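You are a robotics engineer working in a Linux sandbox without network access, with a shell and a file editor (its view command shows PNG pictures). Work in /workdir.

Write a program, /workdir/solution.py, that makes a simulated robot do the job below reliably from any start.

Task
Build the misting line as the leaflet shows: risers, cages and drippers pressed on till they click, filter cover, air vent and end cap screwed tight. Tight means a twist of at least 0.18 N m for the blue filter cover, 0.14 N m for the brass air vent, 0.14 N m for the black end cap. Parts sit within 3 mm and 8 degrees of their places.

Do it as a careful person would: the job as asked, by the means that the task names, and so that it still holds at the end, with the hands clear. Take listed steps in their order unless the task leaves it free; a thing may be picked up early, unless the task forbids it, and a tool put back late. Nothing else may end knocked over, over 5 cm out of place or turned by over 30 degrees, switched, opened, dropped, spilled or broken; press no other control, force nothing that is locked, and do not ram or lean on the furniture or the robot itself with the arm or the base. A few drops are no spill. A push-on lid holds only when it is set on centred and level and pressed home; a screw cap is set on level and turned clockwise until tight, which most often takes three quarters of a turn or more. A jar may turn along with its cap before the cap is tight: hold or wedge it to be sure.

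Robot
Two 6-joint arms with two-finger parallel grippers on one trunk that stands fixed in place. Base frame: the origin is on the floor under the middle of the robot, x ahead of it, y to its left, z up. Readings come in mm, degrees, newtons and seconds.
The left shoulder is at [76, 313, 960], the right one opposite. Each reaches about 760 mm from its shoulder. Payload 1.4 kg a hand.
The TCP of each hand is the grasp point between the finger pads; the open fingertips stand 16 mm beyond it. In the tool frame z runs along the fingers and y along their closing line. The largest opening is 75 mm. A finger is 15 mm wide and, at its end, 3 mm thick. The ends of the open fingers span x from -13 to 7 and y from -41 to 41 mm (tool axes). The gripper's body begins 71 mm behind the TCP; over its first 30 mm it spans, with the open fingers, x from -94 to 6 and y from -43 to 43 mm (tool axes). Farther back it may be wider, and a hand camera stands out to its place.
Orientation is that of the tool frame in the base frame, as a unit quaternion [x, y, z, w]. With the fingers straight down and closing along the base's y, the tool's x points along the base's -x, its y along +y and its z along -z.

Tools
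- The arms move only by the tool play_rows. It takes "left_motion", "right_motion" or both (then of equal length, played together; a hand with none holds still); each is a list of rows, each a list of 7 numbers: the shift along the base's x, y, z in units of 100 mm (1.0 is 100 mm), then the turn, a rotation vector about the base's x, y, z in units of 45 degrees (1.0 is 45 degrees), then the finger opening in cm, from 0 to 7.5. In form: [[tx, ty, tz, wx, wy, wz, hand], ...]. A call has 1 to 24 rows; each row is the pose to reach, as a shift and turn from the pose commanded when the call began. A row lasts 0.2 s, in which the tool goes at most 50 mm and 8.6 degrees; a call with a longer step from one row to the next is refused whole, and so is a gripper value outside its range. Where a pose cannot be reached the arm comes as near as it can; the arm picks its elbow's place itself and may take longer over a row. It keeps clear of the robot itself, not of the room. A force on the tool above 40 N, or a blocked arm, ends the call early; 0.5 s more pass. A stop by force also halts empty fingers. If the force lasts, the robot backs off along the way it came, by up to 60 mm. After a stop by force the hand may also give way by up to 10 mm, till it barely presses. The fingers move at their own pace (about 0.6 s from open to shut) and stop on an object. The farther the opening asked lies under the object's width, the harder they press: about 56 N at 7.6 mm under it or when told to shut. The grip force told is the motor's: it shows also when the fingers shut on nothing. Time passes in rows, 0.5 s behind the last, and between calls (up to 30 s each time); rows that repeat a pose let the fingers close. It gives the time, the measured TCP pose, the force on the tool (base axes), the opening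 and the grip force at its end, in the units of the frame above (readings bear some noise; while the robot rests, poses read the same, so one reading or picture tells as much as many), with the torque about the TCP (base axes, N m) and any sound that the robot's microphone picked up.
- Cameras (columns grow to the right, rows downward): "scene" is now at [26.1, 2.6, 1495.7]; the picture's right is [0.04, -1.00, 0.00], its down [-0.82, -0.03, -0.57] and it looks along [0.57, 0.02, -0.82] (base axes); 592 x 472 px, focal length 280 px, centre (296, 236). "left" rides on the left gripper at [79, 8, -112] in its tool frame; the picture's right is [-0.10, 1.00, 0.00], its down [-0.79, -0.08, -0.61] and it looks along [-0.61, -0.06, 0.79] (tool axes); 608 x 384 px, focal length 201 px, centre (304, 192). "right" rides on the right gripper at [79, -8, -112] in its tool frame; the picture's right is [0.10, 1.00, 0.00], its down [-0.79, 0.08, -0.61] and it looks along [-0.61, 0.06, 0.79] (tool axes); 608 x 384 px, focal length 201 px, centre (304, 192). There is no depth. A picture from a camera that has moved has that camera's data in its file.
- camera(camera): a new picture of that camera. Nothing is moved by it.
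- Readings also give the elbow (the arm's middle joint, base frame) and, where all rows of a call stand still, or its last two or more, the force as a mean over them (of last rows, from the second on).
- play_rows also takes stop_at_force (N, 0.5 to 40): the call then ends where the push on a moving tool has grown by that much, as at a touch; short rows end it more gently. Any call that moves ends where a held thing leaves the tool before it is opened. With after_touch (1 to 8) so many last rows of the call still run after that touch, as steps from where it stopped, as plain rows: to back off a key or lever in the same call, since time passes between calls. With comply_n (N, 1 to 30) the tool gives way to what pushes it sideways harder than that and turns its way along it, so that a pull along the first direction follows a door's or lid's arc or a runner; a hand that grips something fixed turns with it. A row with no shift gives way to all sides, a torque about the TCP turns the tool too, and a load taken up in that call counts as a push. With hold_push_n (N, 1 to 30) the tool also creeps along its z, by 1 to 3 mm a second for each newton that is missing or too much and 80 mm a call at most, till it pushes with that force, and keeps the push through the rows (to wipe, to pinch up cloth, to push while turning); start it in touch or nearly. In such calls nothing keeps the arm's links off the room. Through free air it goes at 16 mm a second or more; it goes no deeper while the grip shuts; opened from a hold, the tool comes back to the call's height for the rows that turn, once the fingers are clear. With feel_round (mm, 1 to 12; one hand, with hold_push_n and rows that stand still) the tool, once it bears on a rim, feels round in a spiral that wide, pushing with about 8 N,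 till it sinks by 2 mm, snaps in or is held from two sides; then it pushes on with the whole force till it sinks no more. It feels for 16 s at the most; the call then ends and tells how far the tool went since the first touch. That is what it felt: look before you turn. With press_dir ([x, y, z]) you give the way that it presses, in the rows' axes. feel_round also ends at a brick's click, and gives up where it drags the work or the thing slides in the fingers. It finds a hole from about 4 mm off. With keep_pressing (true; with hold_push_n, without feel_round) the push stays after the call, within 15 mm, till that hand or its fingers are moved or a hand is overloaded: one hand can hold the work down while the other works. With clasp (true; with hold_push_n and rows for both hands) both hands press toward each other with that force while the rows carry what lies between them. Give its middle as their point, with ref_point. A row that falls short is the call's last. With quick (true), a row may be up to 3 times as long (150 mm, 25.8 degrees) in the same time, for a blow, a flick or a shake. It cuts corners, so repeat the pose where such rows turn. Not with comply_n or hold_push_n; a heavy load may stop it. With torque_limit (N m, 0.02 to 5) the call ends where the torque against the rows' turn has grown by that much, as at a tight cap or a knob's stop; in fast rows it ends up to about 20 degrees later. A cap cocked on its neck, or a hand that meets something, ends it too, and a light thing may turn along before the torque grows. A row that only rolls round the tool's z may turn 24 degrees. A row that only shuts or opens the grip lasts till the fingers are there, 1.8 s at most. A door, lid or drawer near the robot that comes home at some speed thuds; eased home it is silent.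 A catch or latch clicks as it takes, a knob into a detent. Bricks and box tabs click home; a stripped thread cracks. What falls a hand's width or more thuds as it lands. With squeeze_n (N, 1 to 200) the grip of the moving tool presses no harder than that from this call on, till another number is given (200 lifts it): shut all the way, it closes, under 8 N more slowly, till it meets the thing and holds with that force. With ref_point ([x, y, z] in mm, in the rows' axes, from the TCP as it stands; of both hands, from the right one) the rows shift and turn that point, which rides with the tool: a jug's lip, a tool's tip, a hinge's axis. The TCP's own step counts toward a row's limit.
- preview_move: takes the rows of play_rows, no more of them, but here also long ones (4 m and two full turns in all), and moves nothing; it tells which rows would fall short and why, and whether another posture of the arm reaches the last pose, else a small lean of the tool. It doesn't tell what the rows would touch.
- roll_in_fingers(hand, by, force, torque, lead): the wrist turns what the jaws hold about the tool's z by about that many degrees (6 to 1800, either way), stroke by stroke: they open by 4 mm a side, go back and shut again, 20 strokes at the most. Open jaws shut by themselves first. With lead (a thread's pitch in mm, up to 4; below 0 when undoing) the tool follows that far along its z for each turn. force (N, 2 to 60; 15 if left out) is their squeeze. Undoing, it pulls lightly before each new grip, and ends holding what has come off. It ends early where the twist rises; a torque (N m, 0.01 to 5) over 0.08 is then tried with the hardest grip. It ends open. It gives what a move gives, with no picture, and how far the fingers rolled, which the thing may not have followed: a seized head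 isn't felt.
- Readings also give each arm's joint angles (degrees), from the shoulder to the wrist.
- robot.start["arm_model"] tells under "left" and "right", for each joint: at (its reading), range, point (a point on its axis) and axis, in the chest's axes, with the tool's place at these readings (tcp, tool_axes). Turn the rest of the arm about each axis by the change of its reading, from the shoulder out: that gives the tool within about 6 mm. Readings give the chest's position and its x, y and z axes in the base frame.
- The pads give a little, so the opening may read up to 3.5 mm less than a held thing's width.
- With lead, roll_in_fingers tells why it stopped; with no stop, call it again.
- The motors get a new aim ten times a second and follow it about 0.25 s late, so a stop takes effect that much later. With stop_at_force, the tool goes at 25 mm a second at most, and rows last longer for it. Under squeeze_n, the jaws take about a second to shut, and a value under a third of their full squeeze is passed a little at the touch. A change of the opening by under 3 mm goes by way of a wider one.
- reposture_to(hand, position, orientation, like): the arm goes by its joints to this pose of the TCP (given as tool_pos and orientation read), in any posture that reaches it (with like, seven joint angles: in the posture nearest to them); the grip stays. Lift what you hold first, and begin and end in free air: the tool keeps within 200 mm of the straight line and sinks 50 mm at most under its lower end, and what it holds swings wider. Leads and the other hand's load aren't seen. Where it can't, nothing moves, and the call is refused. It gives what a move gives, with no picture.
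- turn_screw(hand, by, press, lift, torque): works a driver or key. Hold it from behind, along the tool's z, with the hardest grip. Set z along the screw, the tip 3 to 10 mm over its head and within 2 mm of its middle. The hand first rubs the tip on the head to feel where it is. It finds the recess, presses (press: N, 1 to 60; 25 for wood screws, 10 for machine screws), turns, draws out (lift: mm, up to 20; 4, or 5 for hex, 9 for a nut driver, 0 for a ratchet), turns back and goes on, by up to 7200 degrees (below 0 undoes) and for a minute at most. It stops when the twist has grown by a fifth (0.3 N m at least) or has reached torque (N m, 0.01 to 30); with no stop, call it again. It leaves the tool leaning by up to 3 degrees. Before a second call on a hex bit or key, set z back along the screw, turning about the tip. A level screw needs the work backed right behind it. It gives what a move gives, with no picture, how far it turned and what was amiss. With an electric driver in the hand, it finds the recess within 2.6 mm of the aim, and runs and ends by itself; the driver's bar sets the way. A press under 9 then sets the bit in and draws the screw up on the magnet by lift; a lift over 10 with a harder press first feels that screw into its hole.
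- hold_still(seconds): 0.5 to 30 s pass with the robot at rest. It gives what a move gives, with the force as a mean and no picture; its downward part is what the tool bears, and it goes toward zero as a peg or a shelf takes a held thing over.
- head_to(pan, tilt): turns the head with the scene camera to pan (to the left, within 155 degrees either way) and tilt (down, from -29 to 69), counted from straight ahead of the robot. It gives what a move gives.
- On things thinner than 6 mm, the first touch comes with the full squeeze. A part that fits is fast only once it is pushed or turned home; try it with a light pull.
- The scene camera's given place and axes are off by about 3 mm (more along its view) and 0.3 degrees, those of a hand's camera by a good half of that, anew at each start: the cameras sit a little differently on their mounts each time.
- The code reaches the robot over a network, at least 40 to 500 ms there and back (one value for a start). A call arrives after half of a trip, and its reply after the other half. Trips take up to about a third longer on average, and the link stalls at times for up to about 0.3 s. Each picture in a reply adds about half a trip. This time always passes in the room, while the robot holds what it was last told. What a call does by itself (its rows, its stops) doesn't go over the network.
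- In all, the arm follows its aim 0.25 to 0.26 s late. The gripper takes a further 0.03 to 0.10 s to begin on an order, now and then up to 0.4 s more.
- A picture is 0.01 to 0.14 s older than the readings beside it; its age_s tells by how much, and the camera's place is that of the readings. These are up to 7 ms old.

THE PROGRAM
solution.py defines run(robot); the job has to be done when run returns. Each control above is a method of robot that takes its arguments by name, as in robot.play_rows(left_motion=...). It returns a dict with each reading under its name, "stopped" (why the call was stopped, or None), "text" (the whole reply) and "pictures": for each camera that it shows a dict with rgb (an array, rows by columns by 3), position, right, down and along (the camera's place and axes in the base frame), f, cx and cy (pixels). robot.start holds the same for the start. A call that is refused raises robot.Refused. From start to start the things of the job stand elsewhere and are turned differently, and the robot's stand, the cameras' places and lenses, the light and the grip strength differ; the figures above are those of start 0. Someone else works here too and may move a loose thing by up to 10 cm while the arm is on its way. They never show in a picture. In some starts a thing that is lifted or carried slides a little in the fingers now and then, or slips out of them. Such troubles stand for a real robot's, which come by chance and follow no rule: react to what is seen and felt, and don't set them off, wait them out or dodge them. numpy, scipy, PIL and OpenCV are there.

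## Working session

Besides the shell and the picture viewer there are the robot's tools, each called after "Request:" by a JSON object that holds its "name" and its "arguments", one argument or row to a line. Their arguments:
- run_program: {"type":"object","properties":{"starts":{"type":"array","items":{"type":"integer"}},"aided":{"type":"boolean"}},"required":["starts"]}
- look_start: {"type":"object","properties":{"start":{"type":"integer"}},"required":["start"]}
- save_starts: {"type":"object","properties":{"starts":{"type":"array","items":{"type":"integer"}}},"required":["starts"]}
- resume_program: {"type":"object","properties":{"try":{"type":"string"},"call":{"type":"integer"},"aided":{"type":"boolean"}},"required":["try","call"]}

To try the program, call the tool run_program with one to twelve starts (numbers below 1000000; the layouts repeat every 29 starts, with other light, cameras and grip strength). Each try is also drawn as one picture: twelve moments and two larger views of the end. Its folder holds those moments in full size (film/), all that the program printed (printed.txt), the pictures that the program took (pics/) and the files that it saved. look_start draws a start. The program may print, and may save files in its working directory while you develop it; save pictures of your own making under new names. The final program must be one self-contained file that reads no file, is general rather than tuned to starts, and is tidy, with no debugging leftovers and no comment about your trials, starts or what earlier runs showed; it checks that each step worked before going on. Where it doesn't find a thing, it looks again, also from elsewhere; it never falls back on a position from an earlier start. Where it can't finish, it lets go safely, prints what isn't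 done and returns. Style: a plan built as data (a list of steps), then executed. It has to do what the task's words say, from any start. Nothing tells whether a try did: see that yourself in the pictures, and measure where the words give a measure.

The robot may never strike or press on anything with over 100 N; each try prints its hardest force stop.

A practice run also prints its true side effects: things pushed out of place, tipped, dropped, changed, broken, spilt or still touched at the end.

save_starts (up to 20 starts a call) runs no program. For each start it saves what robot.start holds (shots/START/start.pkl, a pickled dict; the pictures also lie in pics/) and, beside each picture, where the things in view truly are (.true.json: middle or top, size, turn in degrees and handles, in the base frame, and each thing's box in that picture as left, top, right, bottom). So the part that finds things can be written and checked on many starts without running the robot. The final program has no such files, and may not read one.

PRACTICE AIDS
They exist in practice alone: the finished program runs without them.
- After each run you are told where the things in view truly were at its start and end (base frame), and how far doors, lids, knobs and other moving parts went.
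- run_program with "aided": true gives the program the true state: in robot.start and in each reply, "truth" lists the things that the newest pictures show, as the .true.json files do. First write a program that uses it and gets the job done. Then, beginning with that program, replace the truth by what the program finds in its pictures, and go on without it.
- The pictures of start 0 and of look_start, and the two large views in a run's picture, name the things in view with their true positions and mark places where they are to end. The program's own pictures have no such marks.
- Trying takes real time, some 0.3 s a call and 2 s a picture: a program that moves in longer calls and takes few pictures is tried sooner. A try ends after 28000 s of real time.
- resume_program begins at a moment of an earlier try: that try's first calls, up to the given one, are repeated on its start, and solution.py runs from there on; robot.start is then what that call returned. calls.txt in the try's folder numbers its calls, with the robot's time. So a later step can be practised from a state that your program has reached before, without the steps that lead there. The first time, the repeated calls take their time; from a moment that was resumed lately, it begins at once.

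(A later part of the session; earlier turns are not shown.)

View /workdir/runs/033_start1034/film.png

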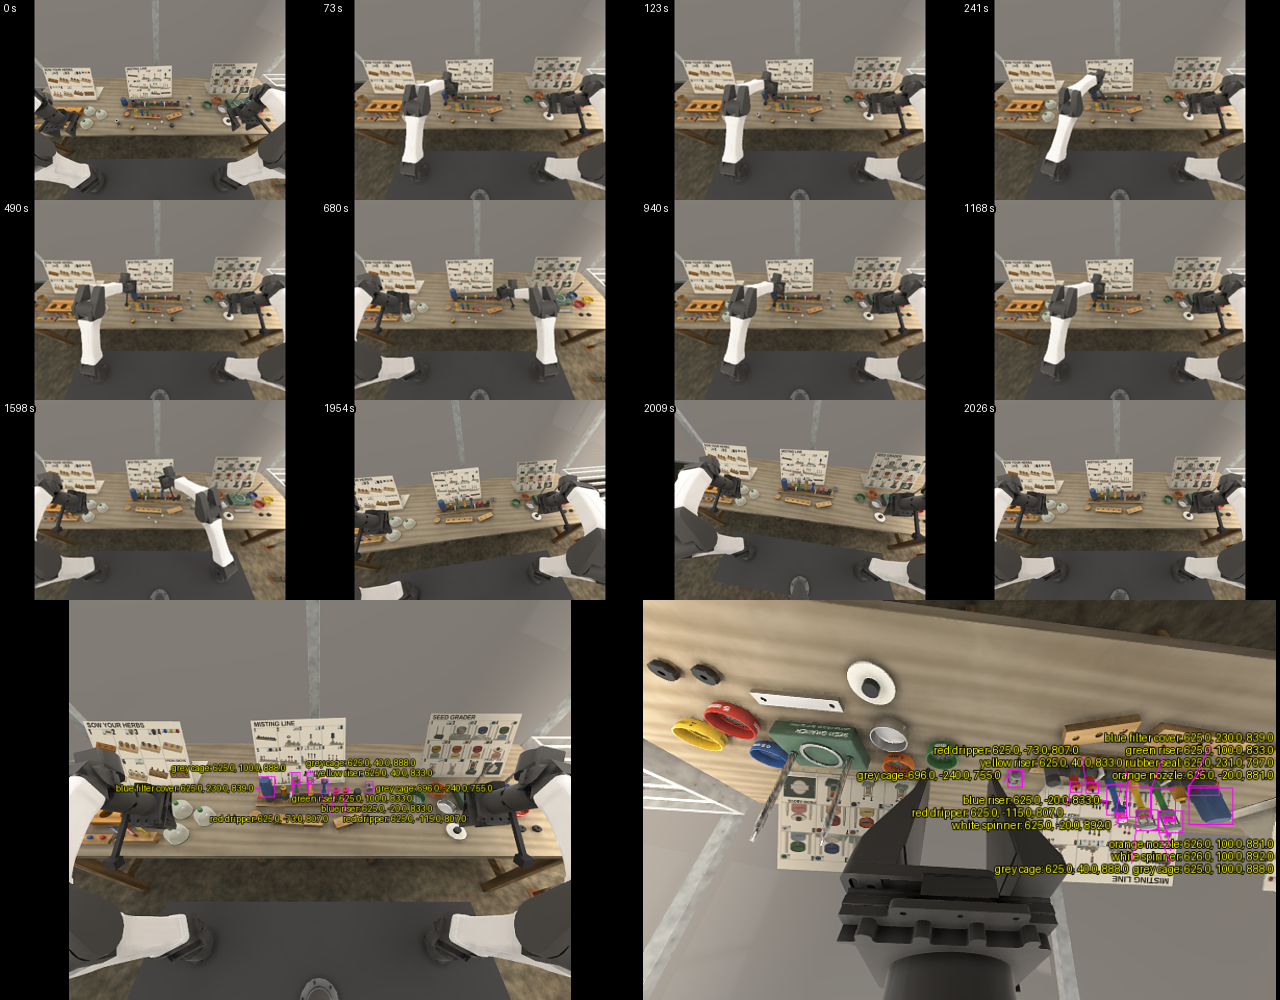

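```bash
cd /workdir; wc -l runs/033_start1034/calls.txt; grep -n -i "left the tool\|blocked\|stopped" runs/033_start1034/calls.txt | tail -5 | cut -c1-300; tail -75 runs/033_start1034/calls.txt | cut -c1-220; ls runs/033_start1034/pics | wc -l;  ls runs/033_start1034/pics | tail -5
```

```text
1033 runs/033_start1034/calls.txt
959 1896.1 s play_rows
960 1897.6 s play_rows
961 1899.5 s play_rows
962 1899.7 s camera
963 1901.9 s play_rows
964 1905.0 s play_rows
965 1905.3 s camera
966 1907.1 s play_rows
967 1908.6 s play_rows
968 1910.2 s play_rows
969 1911.9 s play_rows
970 1913.4 s play_rows
971 1914.8 s play_rows
972 1915.0 s camera
973 1917.0 s play_rows
974 1918.5 s play_rows
975 1920.0 s play_rows
976 1921.7 s play_rows
977 1923.8 s play_rows
978 1924.7 s reposture_to
979 1926.4 s play_rows
980 1927.8 s play_rows
981 1929.3 s play_rows
982 1930.8 s play_rows
983 1932.5 s play_rows
984 1934.6 s play_rows
985 1936.1 s play_rows
986 1938.2 s play_rows
987 1939.1 s reposture_to
988 1940.6 s play_rows
989 1942.5 s play_rows
990 1942.8 s camera
991 1948.4 s play_rows
992 1949.6 s head_to
993 1949.8 s camera
994 1951.5 s head_to
995 1951.7 s camera
996 1953.6 s head_to
997 1953.8 s camera
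998 1958.2 s play_rows
999 1958.4 s camera
1000 1961.4 s play_rows
1001 1961.6 s camera
1002 1965.2 s play_rows
1003 1965.3 s camera
1004 1967.5 s play_rows
1005 1971.6 s play_rows
1006 1971.8 s camera
1007 1973.9 s play_rows
1008 1977.4 s play_rows
1009 1977.7 s camera
1010 1982.2 s play_rows
1011 1986.5 s play_rows
1012 1986.7 s camera
1013 1989.7 s play_rows
1014 1989.8 s camera
1015 1993.5 s play_rows
1016 1993.7 s camera
1017 1997.2 s play_rows
1018 1997.4 s camera
1019 2000.9 s play_rows
1020 2001.1 s camera
1021 2006.0 s play_rows
1022 2007.3 s head_to
1023 2007.5 s camera
1024 2009.3 s head_to
1025 2009.5 s camera
1026 2011.4 s head_to
1027 2011.6 s camera
1028 2017.4 s play_rows
1029 2017.6 s camera
1030 2020.0 s play_rows
1031 2024.1 s play_rows
1032 2025.3 s head_to
1033 2025.5 s camera
336
973_right.png
988_right.json
988_right.png
999_right.json
999_right.png
```

```bash
cd /workdir; cat dev/drive.py; cat dev/final.sh; cat dev/build.sh; cat tmp/solution_drive.py; ls dev tmp | head -120
```

```text
"""dev driver: logs to log.txt, snapshots before each look and step"""
from harness import *
from main import *
LOG=None; G=None
def fmt(v):
    if isinstance(v,Body): return f'{v.kind}:{v.score or 0:.2f}'
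    if isinstance(v,np.ndarray): return '['+' '.join(f'{x:.2f}'.rstrip('0').rstrip('.') if abs(x)<.995 else f'{x:.1f}' for x in v.ravel())+']'
    if isinstance(v,(float,np.floating)): return f'{v:.2f}'
    return str(v)
def note(tag,**k):
    print(f'  [{G.robot.n}] {tag}',' '.join(f'{a}={fmt(b)}' for a,b in k.items() if b is not None and not(isinstance(b,str) and not b)),file=LOG,flush=True)
_look=Rig.look
def look(self,arm=None):
    if isinstance(self.robot,Logged): snapshot(self,None)
    return _look(self,arm)
Rig.look=look
def fix(g):
    g.__class__=Fitter
    if not hasattr(g,'parts'): g.parts={'manifold':g.world.line}
    g.heard=''; g.surveyed=True
    for a in g.arms:
        if not hasattr(a,'gripped'): a.gripped=a.load and a.load.local
        if not hasattr(a,'lead'): a.lead=np.zeros(6)
        a.fingers.pieces,a.rest=hand_shape(a.width)
    for b in g.world.bodies:
        b.pieces=SHAPES[b.kind]
        if not hasattr(b,'home'): b.home=None
    for k in PACKED: g.parts[k]=g.world.of_kind(k)[0]
    for b in g.world.members:
        if isinstance(b,Body) and b.slack is not None and np.ndim(b.slack)==1: b.slack=np.diag(b.slack**2)
    return g
def begin(robot,state=None):
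    global LOG,G
    LOG=open('log.txt','w'); main.note=note
    G=fix(restore(robot,*state)) if state else Fitter(Logged(robot))
    return G
def drive(robot,state=None,steps=None):
    g=begin(robot,state); t0=time.time(); c0=time.process_time()
    try:
        if not state: g.survey(); note('survey',missing=[b.kind for b in g.world.bodies if not b.known])
        for step in PLAN:
            if step.name in g.parts or steps and not any(s in step.name for s in steps) or step.host not in g.parts: continue
            snapshot(g,None); print(f'## {step.name} state {g.robot.n} t={g.robot.last["t"]} real={time.time()-t0:.0f} cpu={time.process_time()-c0:.0f}',file=LOG,flush=True)
            if not g.carry_out(step):
                print('NOT DONE',step.name)
                g.leave()
        snapshot(g,None)
        g.leave()
    except Exception: traceback.print_exc(file=sys.stdout); traceback.print_exc(file=LOG)
    print(f'## end state {g.robot.n} t={g.robot.last["t"]} real={time.time()-t0:.0f} cpu={time.process_time()-c0:.0f}',file=LOG,flush=True)
    g.robot.save()
#!/bin/bash
# builds the self-contained solution.py
cd /workdir/dev; ./build.sh; grep -v '# DEV$' main.py | cat -s > /dev/null
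python3 - <<'P'
import re,ast,collections
s=''.join(l for l in open('/workdir/dev/main.py') if not l.rstrip().endswith('# DEV'))
s=re.sub(r'\n{4,}','\n\n\n',s).rstrip()+'\n'
open('/workdir/solution.py','w').write(s)
t=ast.parse(s); words=collections.Counter(re.findall(r'[A-Za-z_]\w*',s))
names={n.name for n in ast.walk(t) if isinstance(n,(ast.FunctionDef,ast.ClassDef))}|{n.id for n in ast.walk(t) if isinstance(n,ast.Name)}|{n.attr for n in ast.walk(t) if isinstance(n,ast.Attribute) and isinstance(n.ctx,ast.Store)}|{a.arg for n in ast.walk(t) if isinstance(n,ast.arguments) for a in n.args}
import builtins
print('once:',[n for n in names if words[n]==1 and not hasattr(builtins,n)])
print('lines',s.count('\n'),'long:',[(i+1,len(l)) for i,l in enumerate(s.split('\n')) if len(l)>120])
P
#!/bin/bash
cd /workdir/dev; cat src/[0-9]*.py > main.py
import sys; sys.path.insert(0,'/workdir/dev')
from drive import drive
def run(robot): drive(robot)
dev:
__pycache__
b3.py
build.sh
bundle.py
bundle2.py
calib.py
close.py
drive.py
dry.py
exp.py
final.sh
fingfit.py
geo.py
grip.py
harness.py
jfit.py
jlog.py
kfit.py
kfit2.py
kin.py
main.py
mkcache.py
mkworlds.py
ov.py
par.sh
parshapes.py
plot.py
refilter.py
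rep.py
rig.py
shapefit.py
src
stiff.py
summ.py
tcol.py
tfind.py
tleaf.py
tsurvey.py

tmp:
005_start22.png
005_start6.png
a.png
b.png
b6.pkl
bb.pkl
bb2.pkl
cache
crop.py
e1.py
e2.py
e3.py
e4.py
far.py
far2.py
final_v1.py
grip.pkl
hist.py
hist2.py
jq.py
lg.py
mon.txt
multi.py
o1
o2
ovb.py
q.py
q2.py
sheet.py
solution_drive.py
src_025
sw.py
sw2.py
t1.py
t2.py
t3.py
tr.py
tr_025_start3.pkl
tr_025_start5.pkl
ts.py
v.py
worlds
```

```bash
cd /workdir; cat dev/harness.py; cat dev/rep.py; cat dev/dry.py; cat dev/par.sh; cat tmp/multi.py tmp/sheet.py; cat dev/ov.py; grep -n "# DEV" dev/src/*.py | cut -c1-200
```

```text
"""dev only: logs calls, saves states"""
import sys,pickle,time,os,traceback,re
sys.path.insert(0,'/workdir/dev')
import numpy as np
np.set_printoptions(suppress=True,linewidth=200,precision=2,legacy='1.25')
import main
class Logged:
    def __init__(s,robot,n=0): s.r=robot; s.start=robot.start; s.Refused=robot.Refused; s.n=n; s.n0=n; s.last=robot.start; s.f=open('log.pkl','wb'); s.add((s.start,None,n))
    def add(s,x): pickle.dump(x,s.f); s.f.flush()
    def __getattr__(s,name):
        def f(**kw):
            s.n+=1
            try: rep=getattr(s.r,name)(**kw)
            except s.Refused as e: print('REFUSED',name,e); s.add((name,kw,None)); raise
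            s.add((name,kw,rep))
            if 't' in rep: s.last=rep
            return rep
        return f
    def save(s): pass
def loadlog(run):
    f=open(f'/workdir/runs/{run}/log.pkl','rb'); st,items,n0=pickle.load(f)
    if items is None:
        items=[]
        try:
            while 1: items.append(pickle.load(f))
        except (EOFError,pickle.UnpicklingError): pass
    return st,items,n0
def snapshot(obj,tag=''):
    r=obj.robot; obj.robot=None; os.makedirs('state',exist_ok=True)
    try: pickle.dump(obj,open(f'state/{r.n}.pkl','wb'))
    finally: obj.robot=r
    if tag is not None: print(f'## state {r.n} {tag} t={r.last["t"]}')
def restore(robot,run,n):
    obj=pickle.load(open(f'/workdir/runs/{run}/state/{n}.pkl','rb')); obj.robot=Logged(robot,n); return obj
KEYS=('t:','left_','right_','chest','head pan','left joints','right joints','taken')
def extra(rep): return " | ".join(l for l in rep["text"].split("\n") if l and not l.startswith(KEYS+("stops so far","stopped in")))
class Replay:
    """feeds logged replies back"""
    class Refused(Exception): pass
    class End(Exception): pass
    def __init__(s,run,n=None):
        s.start,s.items,s.n0=loadlog(run); s.n=s.n0 if n is None else n; s.last=s.start
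    def __getattr__(s,name):
        def f(**kw):
            if s.n-s.n0>=len(s.items): raise s.End()
            nm,k,rep=s.items[s.n-s.n0]; s.n+=1
            if nm!=name or k.get('camera')!=kw.get('camera'): raise s.End(f'diverged at {s.n}: {nm} vs {name}')
            if 't' in rep: s.last=rep
            return rep
        return f
"""usage in python: from rep import rep, between"""
import glob
def _f(old):
    hits=[f for f in sorted(glob.glob('/workdir/dev/src/*.py')) if old in open(f).read()]
    assert len(hits)==1 and open(hits[0]).read().count(old)==1,(hits,old[:70]); return hits[0]
def rep(old,new):
    f=_f(old); s=open(f).read(); open(f,'w').write(s.replace(old,new))
def between(a,b,new):
    f=_f(a); s=open(f).read(); i=s.index(a); j=s.index(b,i+len(a)) if b else len(s); open(f,'w').write(s[:i]+new+s[j:])
"""kinematic dry run of the plan on offline worlds"""
import sys; sys.path.insert(0,'/workdir/dev')
from harness import *
from main import *
ELB=[]
class Dry(Fitter):
    def setq(s,arm,q): arm.q=q; arm.reading=arm.chain.forward(q)[0]; arm.refresh()
    def follow(s,arm,path,opening=None,lead=0,bearing=0,**o):
        if path is None: raise Trouble('out of reach')
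        if opening is not None: arm.width=arm.opening=opening
        for q in path:
            pts=carry(arm.pose_at(q),hand_points(round(arm.width),arm.mount[1,3])); r=s.world.room(pts,[arm.load,s.cur]).min()
            s.least=min(s.least,r); s.wide=(min(s.wide[0],pts[pts[:,2]<TABLE+150,1].min(initial=0)),max(s.wide[1],pts[pts[:,2]<TABLE+150,1].max(initial=0)))
        s.setq(arm,path[-1]); return {'stopped':None}
    def look(s,arm=None):
        for b in s.world.bodies: b.score=.8
    def recognise(s,v): pass
    def relax(s,arm): pass
    def settle(s,arm,t,*a,**k): s.move(arm,t() if callable(t) else t); return True
    def grip(s,arm,o,sq=None): arm.opening=o; arm.width=o or GRIPS[s.cur.kind][1]-1.4
    def push(s,arm,q,f): s.setq(arm,q); s.heard='snap'
    def pick(s,way):
        s.cur=way.part; s.txt+=f' {way.arm.side[0]}{np.arccos(-way.hold[2,2])/DEG:.0f}{"c"*int(abs(way.hold[1,2])>.1)}'; 
        for h,at in((way.start,way.part.pose[:3,3]),(way.end,s.socket(s.step,0))):
            d=(h-way.arm.chain.heading(at))/DEG; s.txt+=f'{d:+.0f}' if abs(d)>1 else '.'
        if way.cost>1: s.txt+=f'${way.cost:.1f}'
        Fitter.pick(s,way); ELB.append(way.arm.q[2]/DEG)
    def open_on(s,arm,p): ELB.append(arm.q[2]/DEG); Fitter.open_on(s,arm,p)
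    def screw(s,arm,step,cap):
        lo,hi=s.stroke(arm,cap,holding(cap.kind,np.arccos(-arm.pose[2,2])),step,heading_of(arm.pose)); s.txt+=f'<{(hi-lo)/DEG:.0f}>'
def load(k):
    g=pickle.load(open(f'/workdir/tmp/worlds/{k}.pkl','rb')); g.__class__=Dry; w=g.world; g.parts={'manifold':w.line}; g.heard=''
    for b in w.bodies: b.pieces=SHAPES[b.kind]; b.home=None
    rng=np.random.default_rng(k)
    for kind,c,sd in (('cover',(660,340),(50,30)),('vent',(420,170),(25,30)),('end cap',(410,-90),(20,30)),('spinner',(410,40),(25,40)),('cage',(500,-250),(80,30))):
        for b in w.of_kind(kind):
            if b.known and kind=='end cap' and b.pose[0,3]>600: b.local=None
            while not b.known:
                p=np.r_[rng.normal(c,sd),TABLE]
                if w.room(p[None]+[0,0,5],floor=False)[0]>29.9 and w.room(p[None]+[[20,0,5],[-20,0,5],[0,20,5],[0,-20,5]],floor=False).min()>20: b.put(None,pose(p),STANDING)
    if not w.bodies[1].known: w.bodies[1].put(None,w.line.pose@pose((170,210,0)),STANDING)
    return g
if __name__=='__main__':
  for k in map(int,sys.argv[1:]):
    g=load(k); out=[]; t0=time.time(); g.wide=(0,0); g.cur=None; g.least=30; slow=0
    for a in g.arms: g.park(a)
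    for step in PLAN:
        g.step=step; g.txt=''; g.least=30; t1=time.time()
        try: g.fit(step)
        except Trouble as e:
            g.txt+=f' !!{e}!!'
            for a in g.arms:
                if a.load: a.load=None
                g.setq(a,a.angles(pose((320,420 if a.side=='left' else -420,1010),tool_axes(0,25*DEG))))
            p=next(b for b in g.world.of_kind(step.kind) if not b.fitted); p.put(g.parts[step.host],pose((step.x,0,step.seat)),STANDING); p.fitted=True; g.parts[step.name]=p
        slow=max(slow,time.time()-t1)
        if any(c in g.txt for c in '!$<') or g.txt.count(' ')>1 or g.least<-1.5: out.append(step.name+g.txt+(f' room {g.least:.1f}' if g.least<-1.5 else ''))
    print(k,f'{time.time()-t0:.0f}s/{slow:.0f}',np.round(g.wide),'elb',np.sort(ELB[-38:])[[0,3,10,19]].round(),' | '.join(out),flush=True)
#!/bin/bash
# par.sh script a..b : runs the script on even and odd arguments in parallel
s=$1; shift; a=(); b=(); i=0
for x in "$@"; do if (( i++ % 2 )); then b+=($x); else a+=($x); fi; done
OMP_NUM_THREADS=1 python3 $s "${a[@]}" > /workdir/tmp/o1 2>&1 &
OMP_NUM_THREADS=1 python3 $s "${b[@]}" > /workdir/tmp/o2 2>&1; wait; cat /workdir/tmp/o1 /workdir/tmp/o2
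from PIL import Image, ImageDraw
def multi(items,out,cols,size):
    W=Image.new('RGB',(cols*size,-(-len(items)//cols)*size))
    for k,(f,cx,cy,h) in enumerate(items):
        im=Image.open(f).convert('RGB').rotate(180).crop((cx-h,cy-h,cx+h,cy+h)).resize((size,size),Image.BICUBIC)
        W.paste(im,((k%cols)*size,(k//cols)*size))
    W.save(out)
import sys
from PIL import Image, ImageDraw
def sheet(files,out,cols=2,scale=1.5,box=None):
    ims=[]
    for f in files:
        im=Image.open(f).convert('RGB')
        if 'scene' not in f and im.size==(608,384): im=im.rotate(180)
        if box: im=im.crop(box)
        im=im.resize((int(im.width*scale),int(im.height*scale)),Image.LANCZOS)
        ImageDraw.Draw(im).text((3,3),f.split('/')[-1],fill=(255,255,0))
        ims.append(im)
    w=max(i.width for i in ims);h=max(i.height for i in ims)
    W=Image.new('RGB',(cols*w,-(-len(ims)//cols)*h))
    for k,i in enumerate(ims): W.paste(i,((k%cols)*w,(k//cols)*h))
    W.save(out)
if __name__=='__main__':
    a=sys.argv
    box=None if a[4]=='-' else tuple(map(int,a[4].split(',')))
    sheet(a[5:],a[1],int(a[2]),float(a[3]),box)
"""ov.py RUN half n n n : overlays of looks (call numbers), centred on the fingertips"""
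import sys; sys.path.insert(0,'/workdir/dev')
from drive import *
from tfind import draw
from PIL import Image
def seen(run,n,R=None):
    g=fix(pickle.load(open(f'/workdir/runs/{run}/state/{n-1}.pkl','rb'))); g.robot=R or Replay(run); g.robot.n=n-1
    cam=g.robot.items[n-1-g.robot.n0][1]['camera']; arm={'left':g.arms[0],'right':g.arms[1]}.get(cam)
    return g,arm,g.look(arm)
def looks(run):
    R=Replay(run); return [R.n0+i+1 for i,it in enumerate(R.items) if it[0]=='camera']
if __name__=='__main__':
    batch,half=sys.argv[1],int(sys.argv[2]); ims=[]; run=None; size=260
    for a in sys.argv[3:]:
        st,_,n=a.rpartition(':'); n=int(n)
        if st: run=f'{batch}_start{st}'; R=Replay(run)
        g,arm,v=seen(run,n,R)
        c=v.project(carry(arm.pose,PINCH)[None])[0][0] if arm else np.array([296,236.]); h=half
        c=np.clip(c,h,v.corner-h) if h<190 else np.array([304,192]); sc=size/2/h
        crop=[c[0]-h,max(c[1]-h,0),c[0]+h,c[1]+h]
        raw=cv2.resize(np.clip(v.rgb,0,255).astype(np.uint8),None,fx=sc,fy=sc,interpolation=cv2.INTER_CUBIC)[int(crop[1]*sc):int(crop[3]*sc),int(crop[0]*sc):int(crop[2]*sc)]
        if arm: raw=raw[::-1,::-1]
        pair=[cv2.resize(np.ascontiguousarray(i),(size,size)) for i in(raw,draw(g.world,v,sc,crop))]
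        cv2.putText(pair[0],a,(3,14),0,.5,(255,255,0)); ims.append(np.hstack(pair))
        print(a,' '.join(f'{b.kind}{"*"*b.held}:{b.score:.2f}' for b in g.world.bodies if b.score is not None and (not arm or np.linalg.norm(b.pose[:3,3]-arm.pose[:3,3])<h+45)))
    while len(ims)%3: ims.append(0*ims[0])
    Image.fromarray(np.vstack([np.hstack(ims[i:i+3]) for i in range(0,len(ims),3)])).save('/workdir/tmp/a.png')
dev/src/1_geometry.py:18:def note(*a, **k): pass  # DEV
dev/src/4_world.py:9:    jumps = 0  # DEV
dev/src/4_world.py:147:                        body.jumps += 1  # DEV
dev/src/4_world.py:256:        body.best = best[0]  # DEV
dev/src/7_handling.py:127:        note('hover', part=part, moved=part.pose[:3, 3] - planned if part.known else None)  # DEV
dev/src/7_handling.py:134:        note('around', part=part, off=gap(arm.pose, target())[:3])  # DEV
dev/src/7_handling.py:139:        note('rest', off=gap(arm.pose, target())[:3], elbow=arm.q[2] / DEG)  # DEV
dev/src/7_handling.py:146:        note('grip', width=arm.width)  # DEV
dev/src/7_handling.py:160:        before = part.local  # DEV
dev/src/7_handling.py:165:            note('unseen', part=part)  # DEV
dev/src/7_handling.py:169:        note('held', part=part, width=arm.width, shift=gap(before, part.local) * [1, 1, 1, 57, 57, 57])  # DEV
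dev/src/8_job.py:55:            note('way', arm=way.arm.side, cost=way.cost, angles=np.degrees([np.arccos(-way.hold[2, 2]), *way[4:]]), spot=spot)  # DEV
dev/src/8_job.py:65:        note('put back', part=part)  # DEV
dev/src/8_job.py:99:            self.dbg = self.socket(step, step.mouth)  # DEV
dev/src/8_job.py:120:        aim = place()  # DEV
dev/src/8_job.py:126:        note('in' if pressed[2] < -0.55 * depth else 'rim', aim=aim, nod=touched, at=pressed, want=(mouth - self.dbg)[:2], force=arm.force, elbow=arm.q[2] / DEG)  # DEV
dev/src/8_job.py:143:            note('push', n=force, at=place, force=arm.force, heard=self.heard, part=part)  # DEV
dev/src/8_job.py:173:        note('stroke', range=np.degrees([low, high]), tilt=np.arccos(-arm.pose[2, 2]) / DEG)  # DEV
dev/src/8_job.py:193:            note('turn', turned=turned / DEG, part=cap, at=self.placing(step, cap)[:3, 3], off=carry(arm.pose, PINCH) - carry(cap.pose, UP * GRIPS[cap.kind][0]), torque=arm.torque
dev/src/8_job.py:208:            note('tighten', heading=heading_of(arm.pose) / DEG, torque=arm.torque, heard=self.heard)  # DEV
dev/src/8_job.py:237:        note('left', part=part, at=self.placing(step, part)[:3, 3], lean=np.degrees(self.placing(step, part)[:2, 2]))  # DEV
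dev/src/8_job.py:262:                note('LOST', part=arm.load, at=arm.load.pose[:3, 3], heard=self.heard)  # DEV
dev/src/8_job.py:286:                note('trouble', step=step.name, what=str(trouble), heard=self.heard)  # DEV
```

```bash
cd /workdir; ls runs/033_start1034/pics | grep png | sort -n | tail -42 | tr '\n' ' '; sed -n 860,935p runs/033_start1034/calls.txt | tr '\n' ';'
```

```text
915_left.png 918_right.png 923_right.png 929_right.png 932_right.png 938_right.png 946_right.png 951_right.png 953_right.png 960_right.png 965_right.png 968_right.png 973_right.png 988_right.png 999_right.png 1001_right.png 1009_right.png 1014_right.png 1018_right.png 1024_right.png 1030_right.png 1033_right.png 1040_right.png 1058_right.png 1061_scene.png 1063_scene.png 1065_scene.png 1067_left.png 1069_left.png 1071_left.png 1074_left.png 1077_left.png 1080_right.png 1082_right.png 1084_right.png 1086_right.png 1088_right.png 1091_scene.png 1093_scene.png 1095_scene.png 1097_right.png 1101_scene.png 860 1743.5 s play_rows;861 1745.0 s play_rows;862 1746.7 s play_rows;863 1746.8 s camera;864 1748.8 s play_rows;865 1751.5 s play_rows;866 1751.7 s camera;867 1753.6 s play_rows;868 1755.1 s play_rows;869 1756.6 s play_rows;870 1758.1 s play_rows;871 1759.6 s play_rows;872 1759.8 s camera;873 1761.7 s play_rows;874 1763.2 s play_rows;875 1764.7 s play_rows;876 1766.2 s play_rows;877 1767.9 s play_rows;878 1769.4 s play_rows;879 1771.5 s play_rows;880 1771.6 s camera;881 1773.0 s reposture_to;882 1774.5 s play_rows;883 1776.2 s play_rows;884 1776.4 s camera;885 1782.6 s play_rows;886 1782.8 s camera;887 1784.6 s play_rows;888 1786.1 s play_rows;889 1787.5 s play_rows;890 1789.0 s play_rows;891 1790.6 s play_rows;892 1792.0 s play_rows;893 1792.2 s camera;894 1794.2 s play_rows;895 1795.7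 s play_rows;896 1797.2 s play_rows;897 1799.0 s play_rows;898 1799.3 s camera;899 1801.6 s play_rows;900 1805.3 s play_rows;901 1805.5 s camera;902 1807.5 s play_rows;903 1809.2 s play_rows;904 1811.0 s play_rows;905 1812.5 s play_rows;906 1812.6 s camera;907 1814.6 s play_rows;908 1816.0 s play_rows;909 1817.8 s play_rows;910 1819.9 s play_rows;911 1820.8 s reposture_to;912 1822.5 s play_rows;913 1824.0 s play_rows;914 1825.5 s play_rows;915 1827.0 s play_rows;916 1828.5 s play_rows;917 1830.2 s play_rows;918 1832.3 s play_rows;919 1833.2 s reposture_to;920 1835.1 s play_rows;921 1835.2 s camera;922 1837.0 s play_rows;923 1838.5 s play_rows;924 1840.0 s play_rows;925 1841.8 s play_rows;926 1843.8 s play_rows;927 1845.3 s play_rows;928 1847.4 s play_rows;929 1848.3 s reposture_to;930 1849.6 s play_rows;931 1851.5 s play_rows;932 1851.7 s camera;933 1857.9 s play_rows;934 1858.1 s camera;935 1859.8 s play_rows;
```

```bash
cd /workdir/runs/033_start1034/pics; ls | grep png | sort -n | tail -75 | head -36 | tr '\n' ' '; python3 ../../../tmp/sheet.py /workdir/tmp/a.png 4 0.62 - $(ls | grep png | sort -n | tail -58 | head -24)
```

```text
752_left.png 757_left.png 760_left.png 764_left.png 773_left.png 777_left.png 780_left.png 787_left.png 793_left.png 796_left.png 801_left.png 809_left.png 813_left.png 816_right.png 821_right.png 827_right.png 830_right.png 835_right.png 841_right.png 845_right.png 848_left.png 854_left.png 859_left.png 862_left.png 870_left.png 877_left.png 881_left.png 883_left.png 891_left.png 896_left.png 899_left.png 903_left.png 911_left.png 915_left.png 918_right.png 923_right.png 
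```

View /workdir/tmp/a.png

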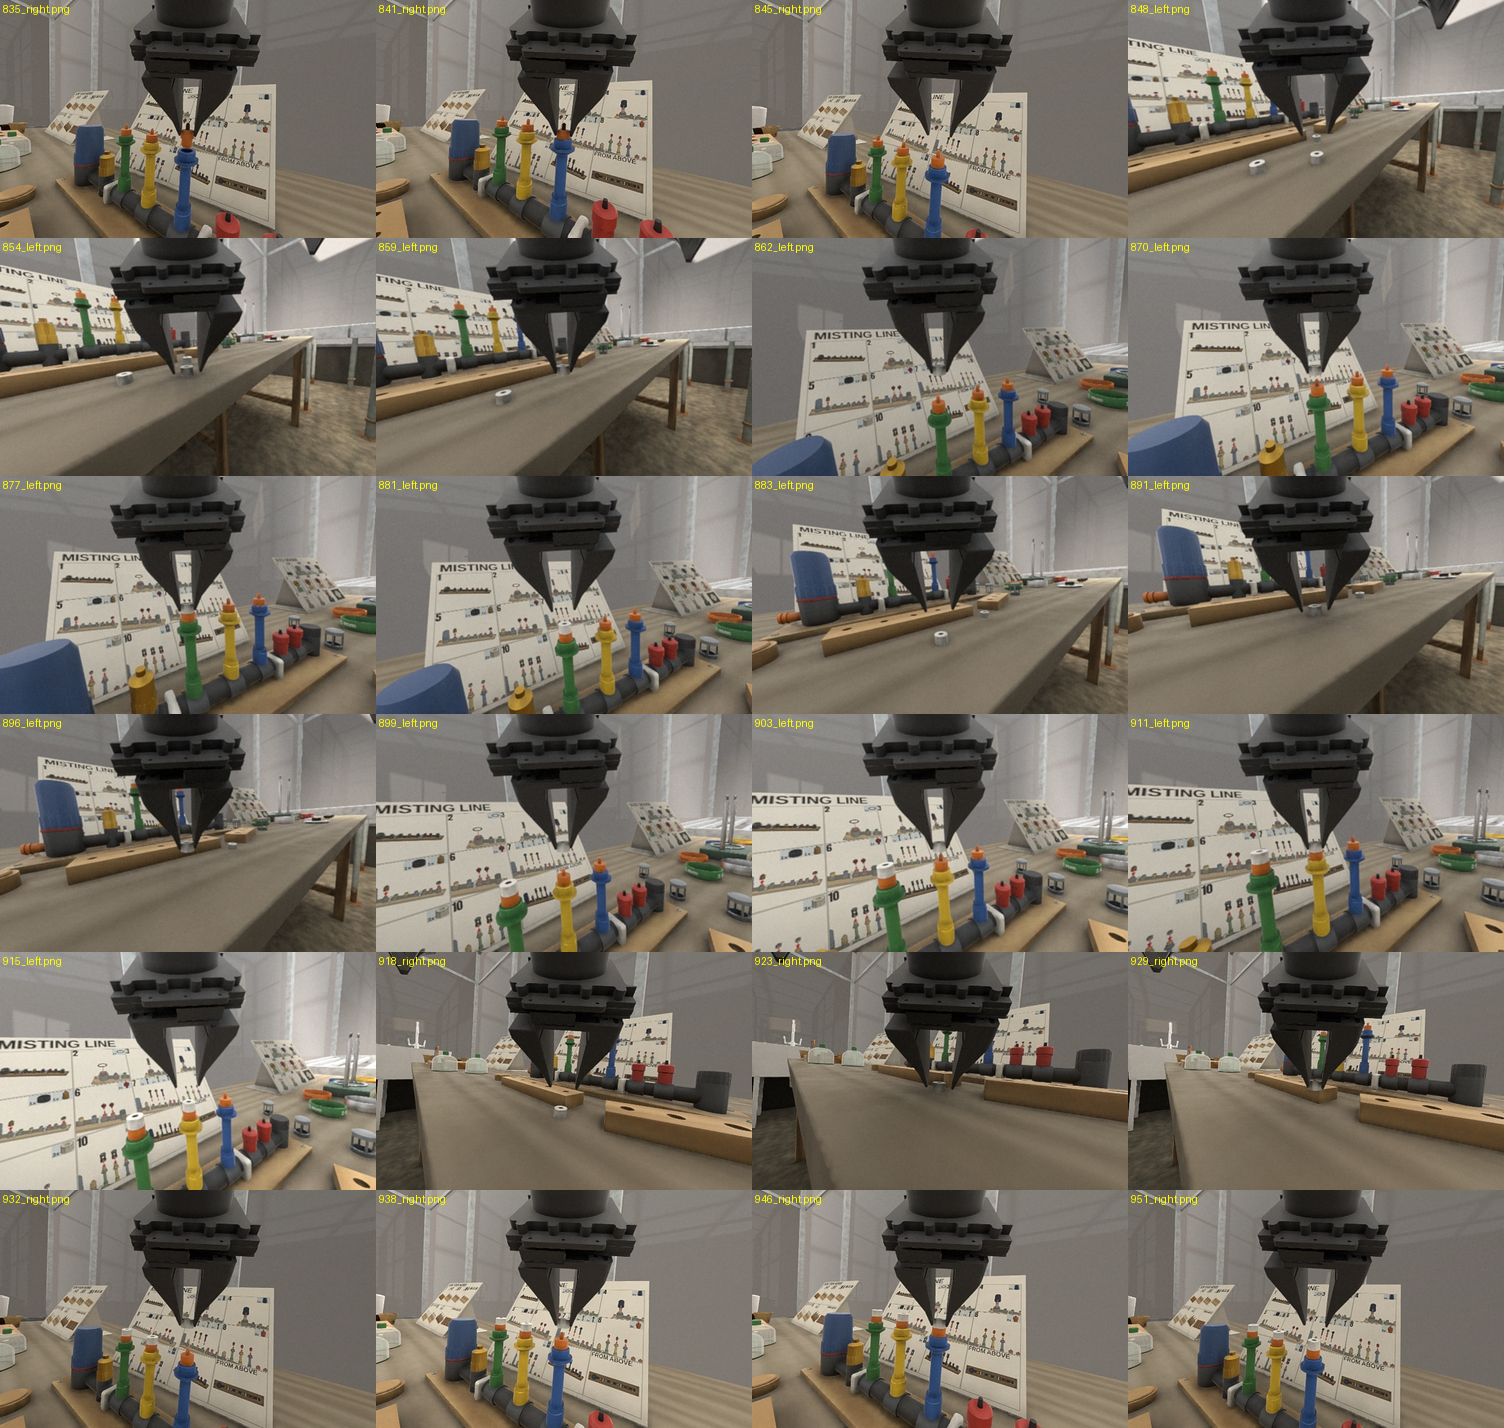

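```bash
cd /workdir/runs/033_start1034/pics; python3 ../../../tmp/sheet.py /workdir/tmp/a.png 4 0.62 - 988_right.png 999_right.png 1001_right.png 1009_right.png 1014_right.png 1018_right.png 1024_right.png 1030_right.png 1033_right.png 1040_right.png 1058_right.png 1080_right.png 1082_right.png 1084_right.png 1086_right.png 1097_right.png; cat 1001_right.json
```

```text
{"position": [571.3, -304.7, 814.4], "right": [-0.0075, 0.9997, -0.0198], "down": [-0.0797, 0.0191, 0.9967], "along": [0.9968, 0.0091, 0.0795], "f": 201.0, "cx": 304.0, "cy": 192.0, "age_s": 0.026}
```

View /workdir/tmp/a.png

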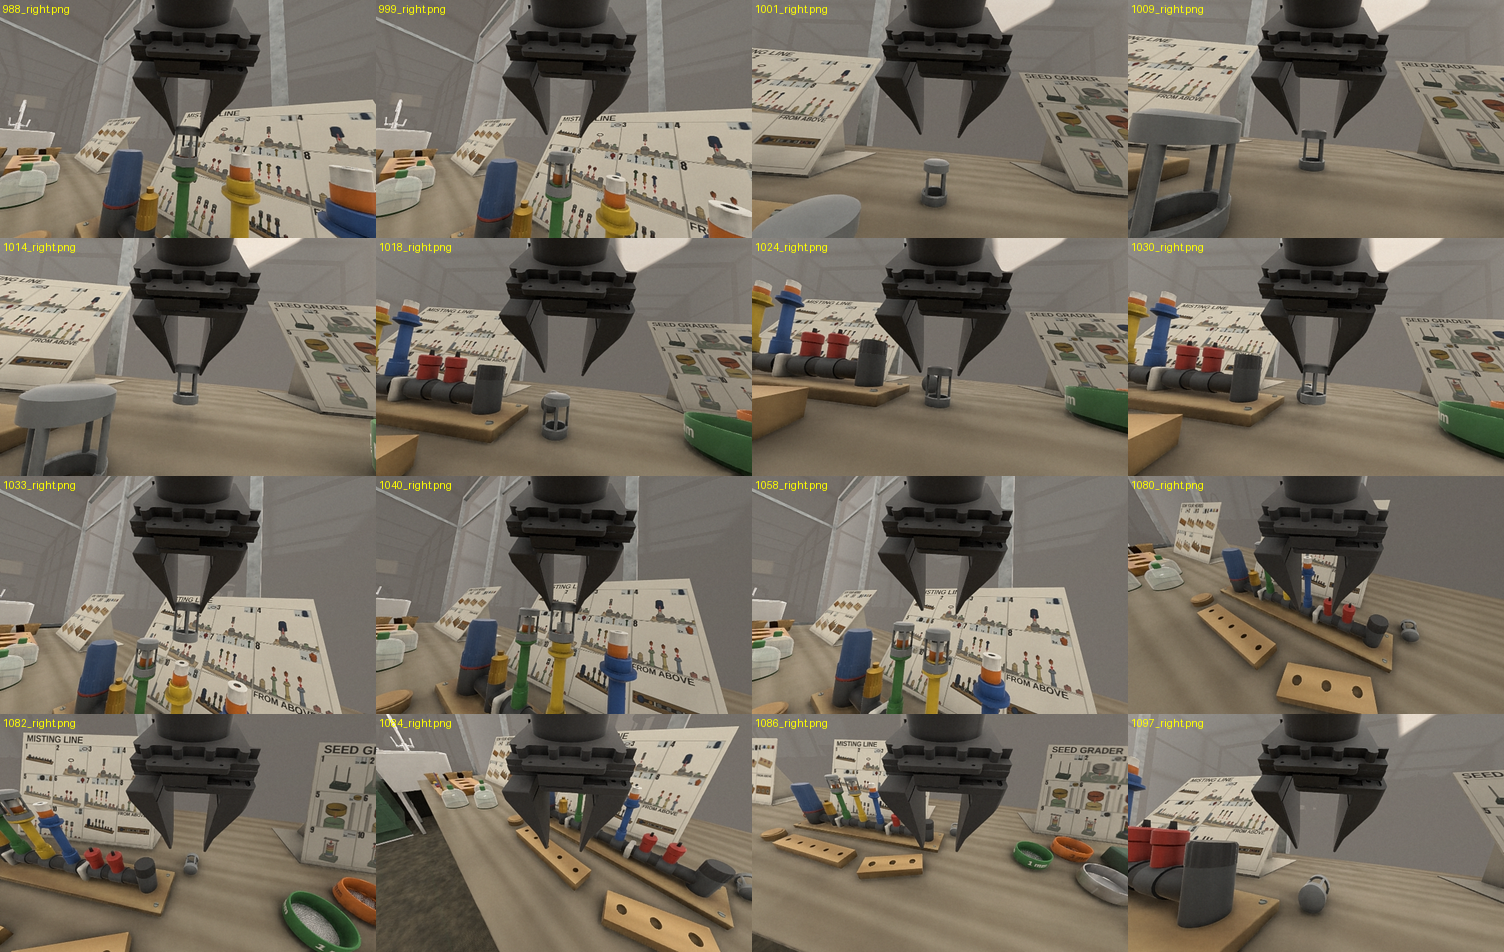

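```bash
cd /workdir/runs/033_start1017; cat printed.txt; tail -110 calls.txt | awk '{printf "%s:%s:%s ", $1,$2,substr($4,1,4)}'; echo; cd pics; ls | grep png | sort -n | tail -24 | tr '\n' ' '; python3 ../../../tmp/sheet.py /workdir/tmp/a.png 4 0.62 - $(ls | grep png | sort -n | tail -16)
```

```text
blue cage: the right arm was stopped: stopped in row 9 (right hand): the arm was blocked; the commanded pose is now the measured one
The misting line is built.
907:1722.5:came 908:1724.5:play 909:1727.8:play 910:1727.9:came 911:1729.7:play 912:1731.1:play 913:1732.5:play 914:1734.0:play 915:1734.1:came 916:1735.8:play 917:1737.3:play 918:1738.7:play 919:1740.7:play 920:1741.4:repo 921:1742.6:play 922:1744.4:play 923:1744.4:came 924:1749.9:play 925:1754.1:play 926:1754.2:came 927:1755.9:play 928:1757.2:play 929:1758.6:play 930:1760.0:play 931:1761.3:play 932:1761.4:came 933:1763.1:play 934:1764.4:play 935:1765.8:play 936:1767.2:play 937:1768.9:play 938:1769.0:came 939:1771.1:play 940:1774.5:play 941:1774.5:came 942:1776.2:play 943:1777.6:play 944:1779.0:play 945:1780.3:play 946:1781.9:play 947:1782.0:came 948:1783.7:play 949:1785.0:play 950:1786.4:play 951:1787.8:play 952:1789.3:play 953:1791.3:play 954:1792.1:repo 955:1793.7:play 956:1795.0:play 957:1796.4:play 958:1798.0:play 959:1799.9:play 960:1801.3:play 961:1803.3:play 962:1804.0:repo 963:1805.2:play 964:1807.0:play 965:1807.0:came 966:1812.3:play 967:1812.3:came 968:1813.8:play 969:1815.2:play 970:1816.9:play 971:1818.3:play 972:1819.7:play 973:1821.1:play 974:1822.4:play 975:1822.5:came 976:1824.0:play 977:1825.5:play 978:1826.8:play 979:1828.4:play 980:1830.2:play 981:1830.2:came 982:1833.3:play 983:1834.7:play 984:1837.7:play 985:1837.8:came 986:1839.6:play 987:1841.0:play 988:1842.4:play 989:1843.8:play 990:1845.3:play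 991:1846.7:play 992:1846.7:came 993:1848.5:play 994:1849.8:play 995:1851.2:play 996:1852.6:play 997:1854.2:play 998:1856.1:play 999:1856.9:repo 1000:1858.5:play 1001:1859.8:play 1002:1861.2:play 1003:1862.6:play 1004:1864.0:play 1005:1865.5:play 1006:1867.5:play 1007:1868.9:play 1008:1870.8:play 1009:1871.6:repo 1010:1873.0:play 1011:1874.7:play 1012:1874.8:came 1013:1875.8:repo 1014:1877.4:play 1015:1877.4:came 1016:1882.5:play 
939_right.png 942_right.png 949_right.png 956_right.png 960_right.png 964_left.png 968_left.png 973_left.png 976_left.png 981_left.png 989_left.png 992_right.png 998_right.png 1004_right.png 1007_right.png 1014_right.png 1032_right.png 1034_right.png 1042_right.png 1048_right.png 1052_right.png 1059_right.png 1080_right.png 1083_right.png 
```

View /workdir/tmp/a.png

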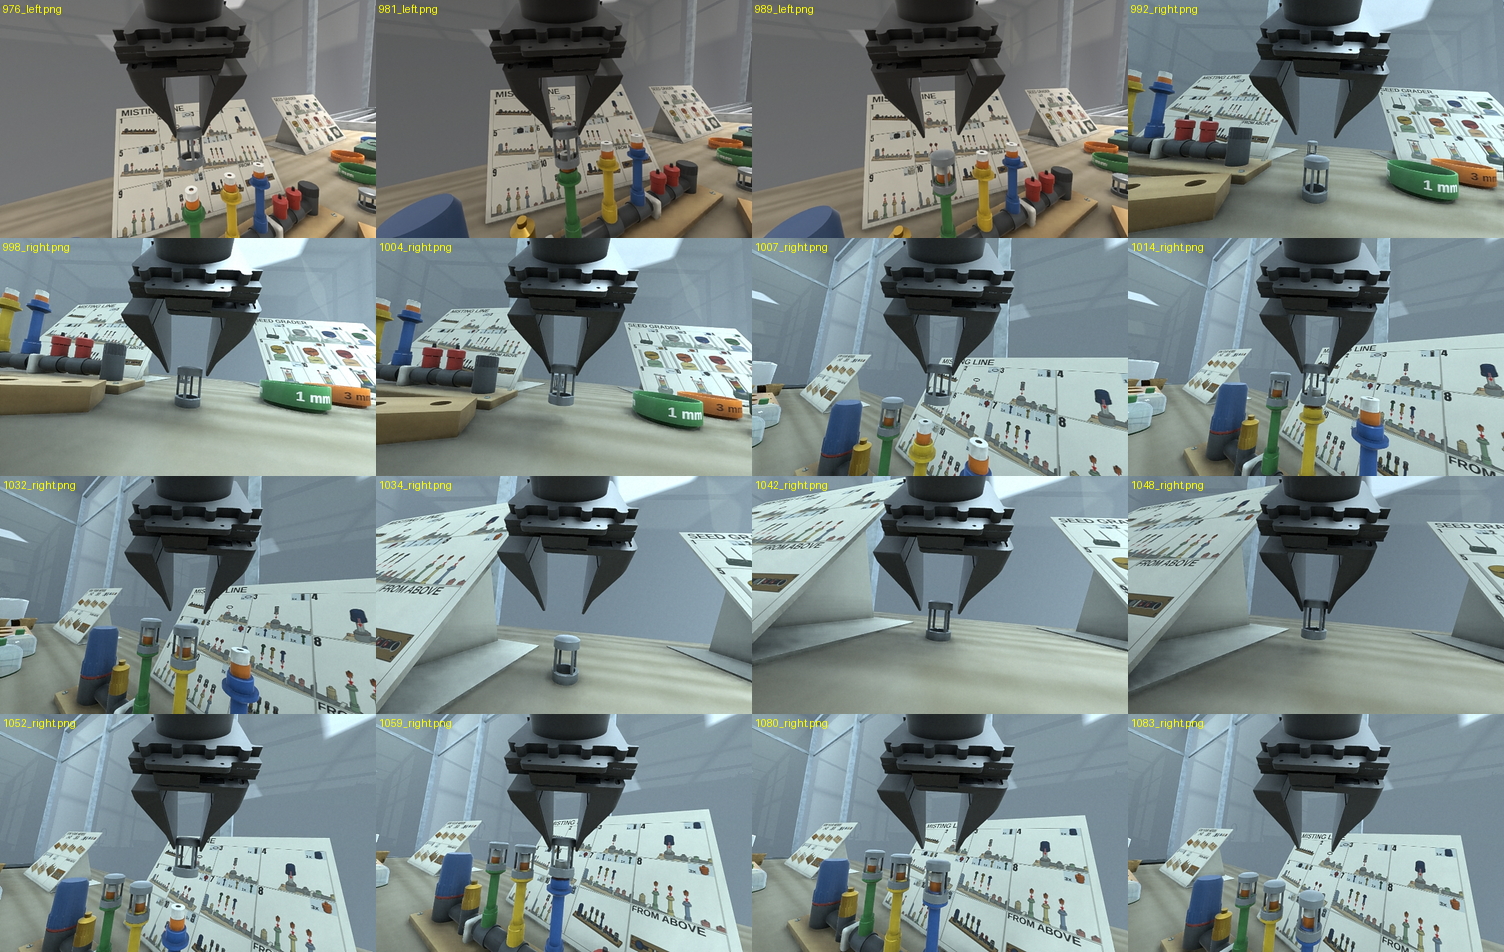

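```bash
cd /workdir/runs/033_start1030; cat printed.txt; python3 - <<'P'
L=[l.split() for l in open('calls.txt')]
s=''.join({'play_rows':'p','camera':'C','reposture_to':'R','head_to':'H'}[l[3]] for l in L)
for i in range(0,len(s),100): print(i+1,s[i:i+100])
P
cd pics; ls | grep png | sort -n | awk -F_ '$1>440 && $1<680' | tr '\n' ' '
```

```text
dripper 2: the dripper doesn't go home
dripper 2: the dripper doesn't go home
The misting line is built.
1 ppHCpCpCpCppCpCpCppCpppppCppppCppCppCpppppppCRppCppCppppCppppCppCpppCpppppCRppCpCpppppCppppCppCppppp
101 CpppRppppppRpCppppppCRppCpppppRpppCpppRppppppRppppppRpppCpppRppppppRppppppRppppppRpppCpppppppRpppppp
201 pRpppppppppppppRppCppCppppppCpppCppCppCppppppCRppCpppppppRpppCppppRpppppppRpppppppRpppCppppRpppppppR
301 pppppppRpppppppRpppCpppppRppppppppRppCpppCppppCppppCppCppppCpppppppCRppCppppRppCppRppppppRppppRppCpp
401 pRppppRppppRpppppRppCpppppRppppRppppRppppRppCppRppppRppppRppppRppCpppRpppppRppppRppppRppCppRpppppRpp
501 ppRppppRppCppRppppRpppppppRppCppppCpppCppppCppCpppCpppppRppCppCpppppCppppCppCpCppppRppppppRpCppppppp
601 ppppRpCppCpCppppppppppRpCppCpppCpppppppppRppCpppCppppCpppppCppCpCppppppRppCpCppppppCpppppCppCpCppppR
701 ppCpppCpppCppppCppCppCppppppRpppppppppRppCpppCpppppCppppCppCppCppppCRppCpCpppppCppppCppCpppCpppppppC
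801 RppCppCppppCpppppCppCpppCppppppCRppCppCppppCppppCppCpppCpppppCRppCpCppppppCpppCppCpppppCppppppCRppCp
901 pCpppppCppppCppCpppCpppppppCRppCpppCpppppCppppCppCpppppCppppppRpppppppRppCppCppppCpppppCppCppppCpppp
1001 pRpppppppRppCpCpppppCppCppCppRppCppCpppppCpppppCppCppppCppppRppppppRpCppppppRppCRpCp
451_left.png 475_left.png 500_left.png 522_left.png 546_left.png 569_left.png 588_left.png 594_right.png 598_right.png 603_right.png 606_right.png 610_right.png 619_right.png 622_right.png 628_right.png 633_right.png 637_right.png 639_right.png 653_right.png 667_right.png 670_right.png 672_right.png 
```

```bash
cd /workdir/runs/033_start1030/pics; ls | grep png | sort -n | awk -F_ '$1>660 && $1<740' | tr '\n' ' '; python3 ../../../tmp/sheet.py /workdir/tmp/a.png 5 1.5 204,130,404,330 619_right.png 622_right.png 628_right.png 633_right.png 637_right.png 639_right.png 653_right.png 667_right.png 670_right.png 672_right.png $(ls | grep png | sort -n | awk -F_ '$1>672 && $1<720')
```

```text
667_right.png 670_right.png 672_right.png 686_right.png 689_right.png 693_right.png 706_right.png 710_left.png 715_left.png 721_left.png 724_left.png 726_left.png 737_left.png 739_left.png 
```

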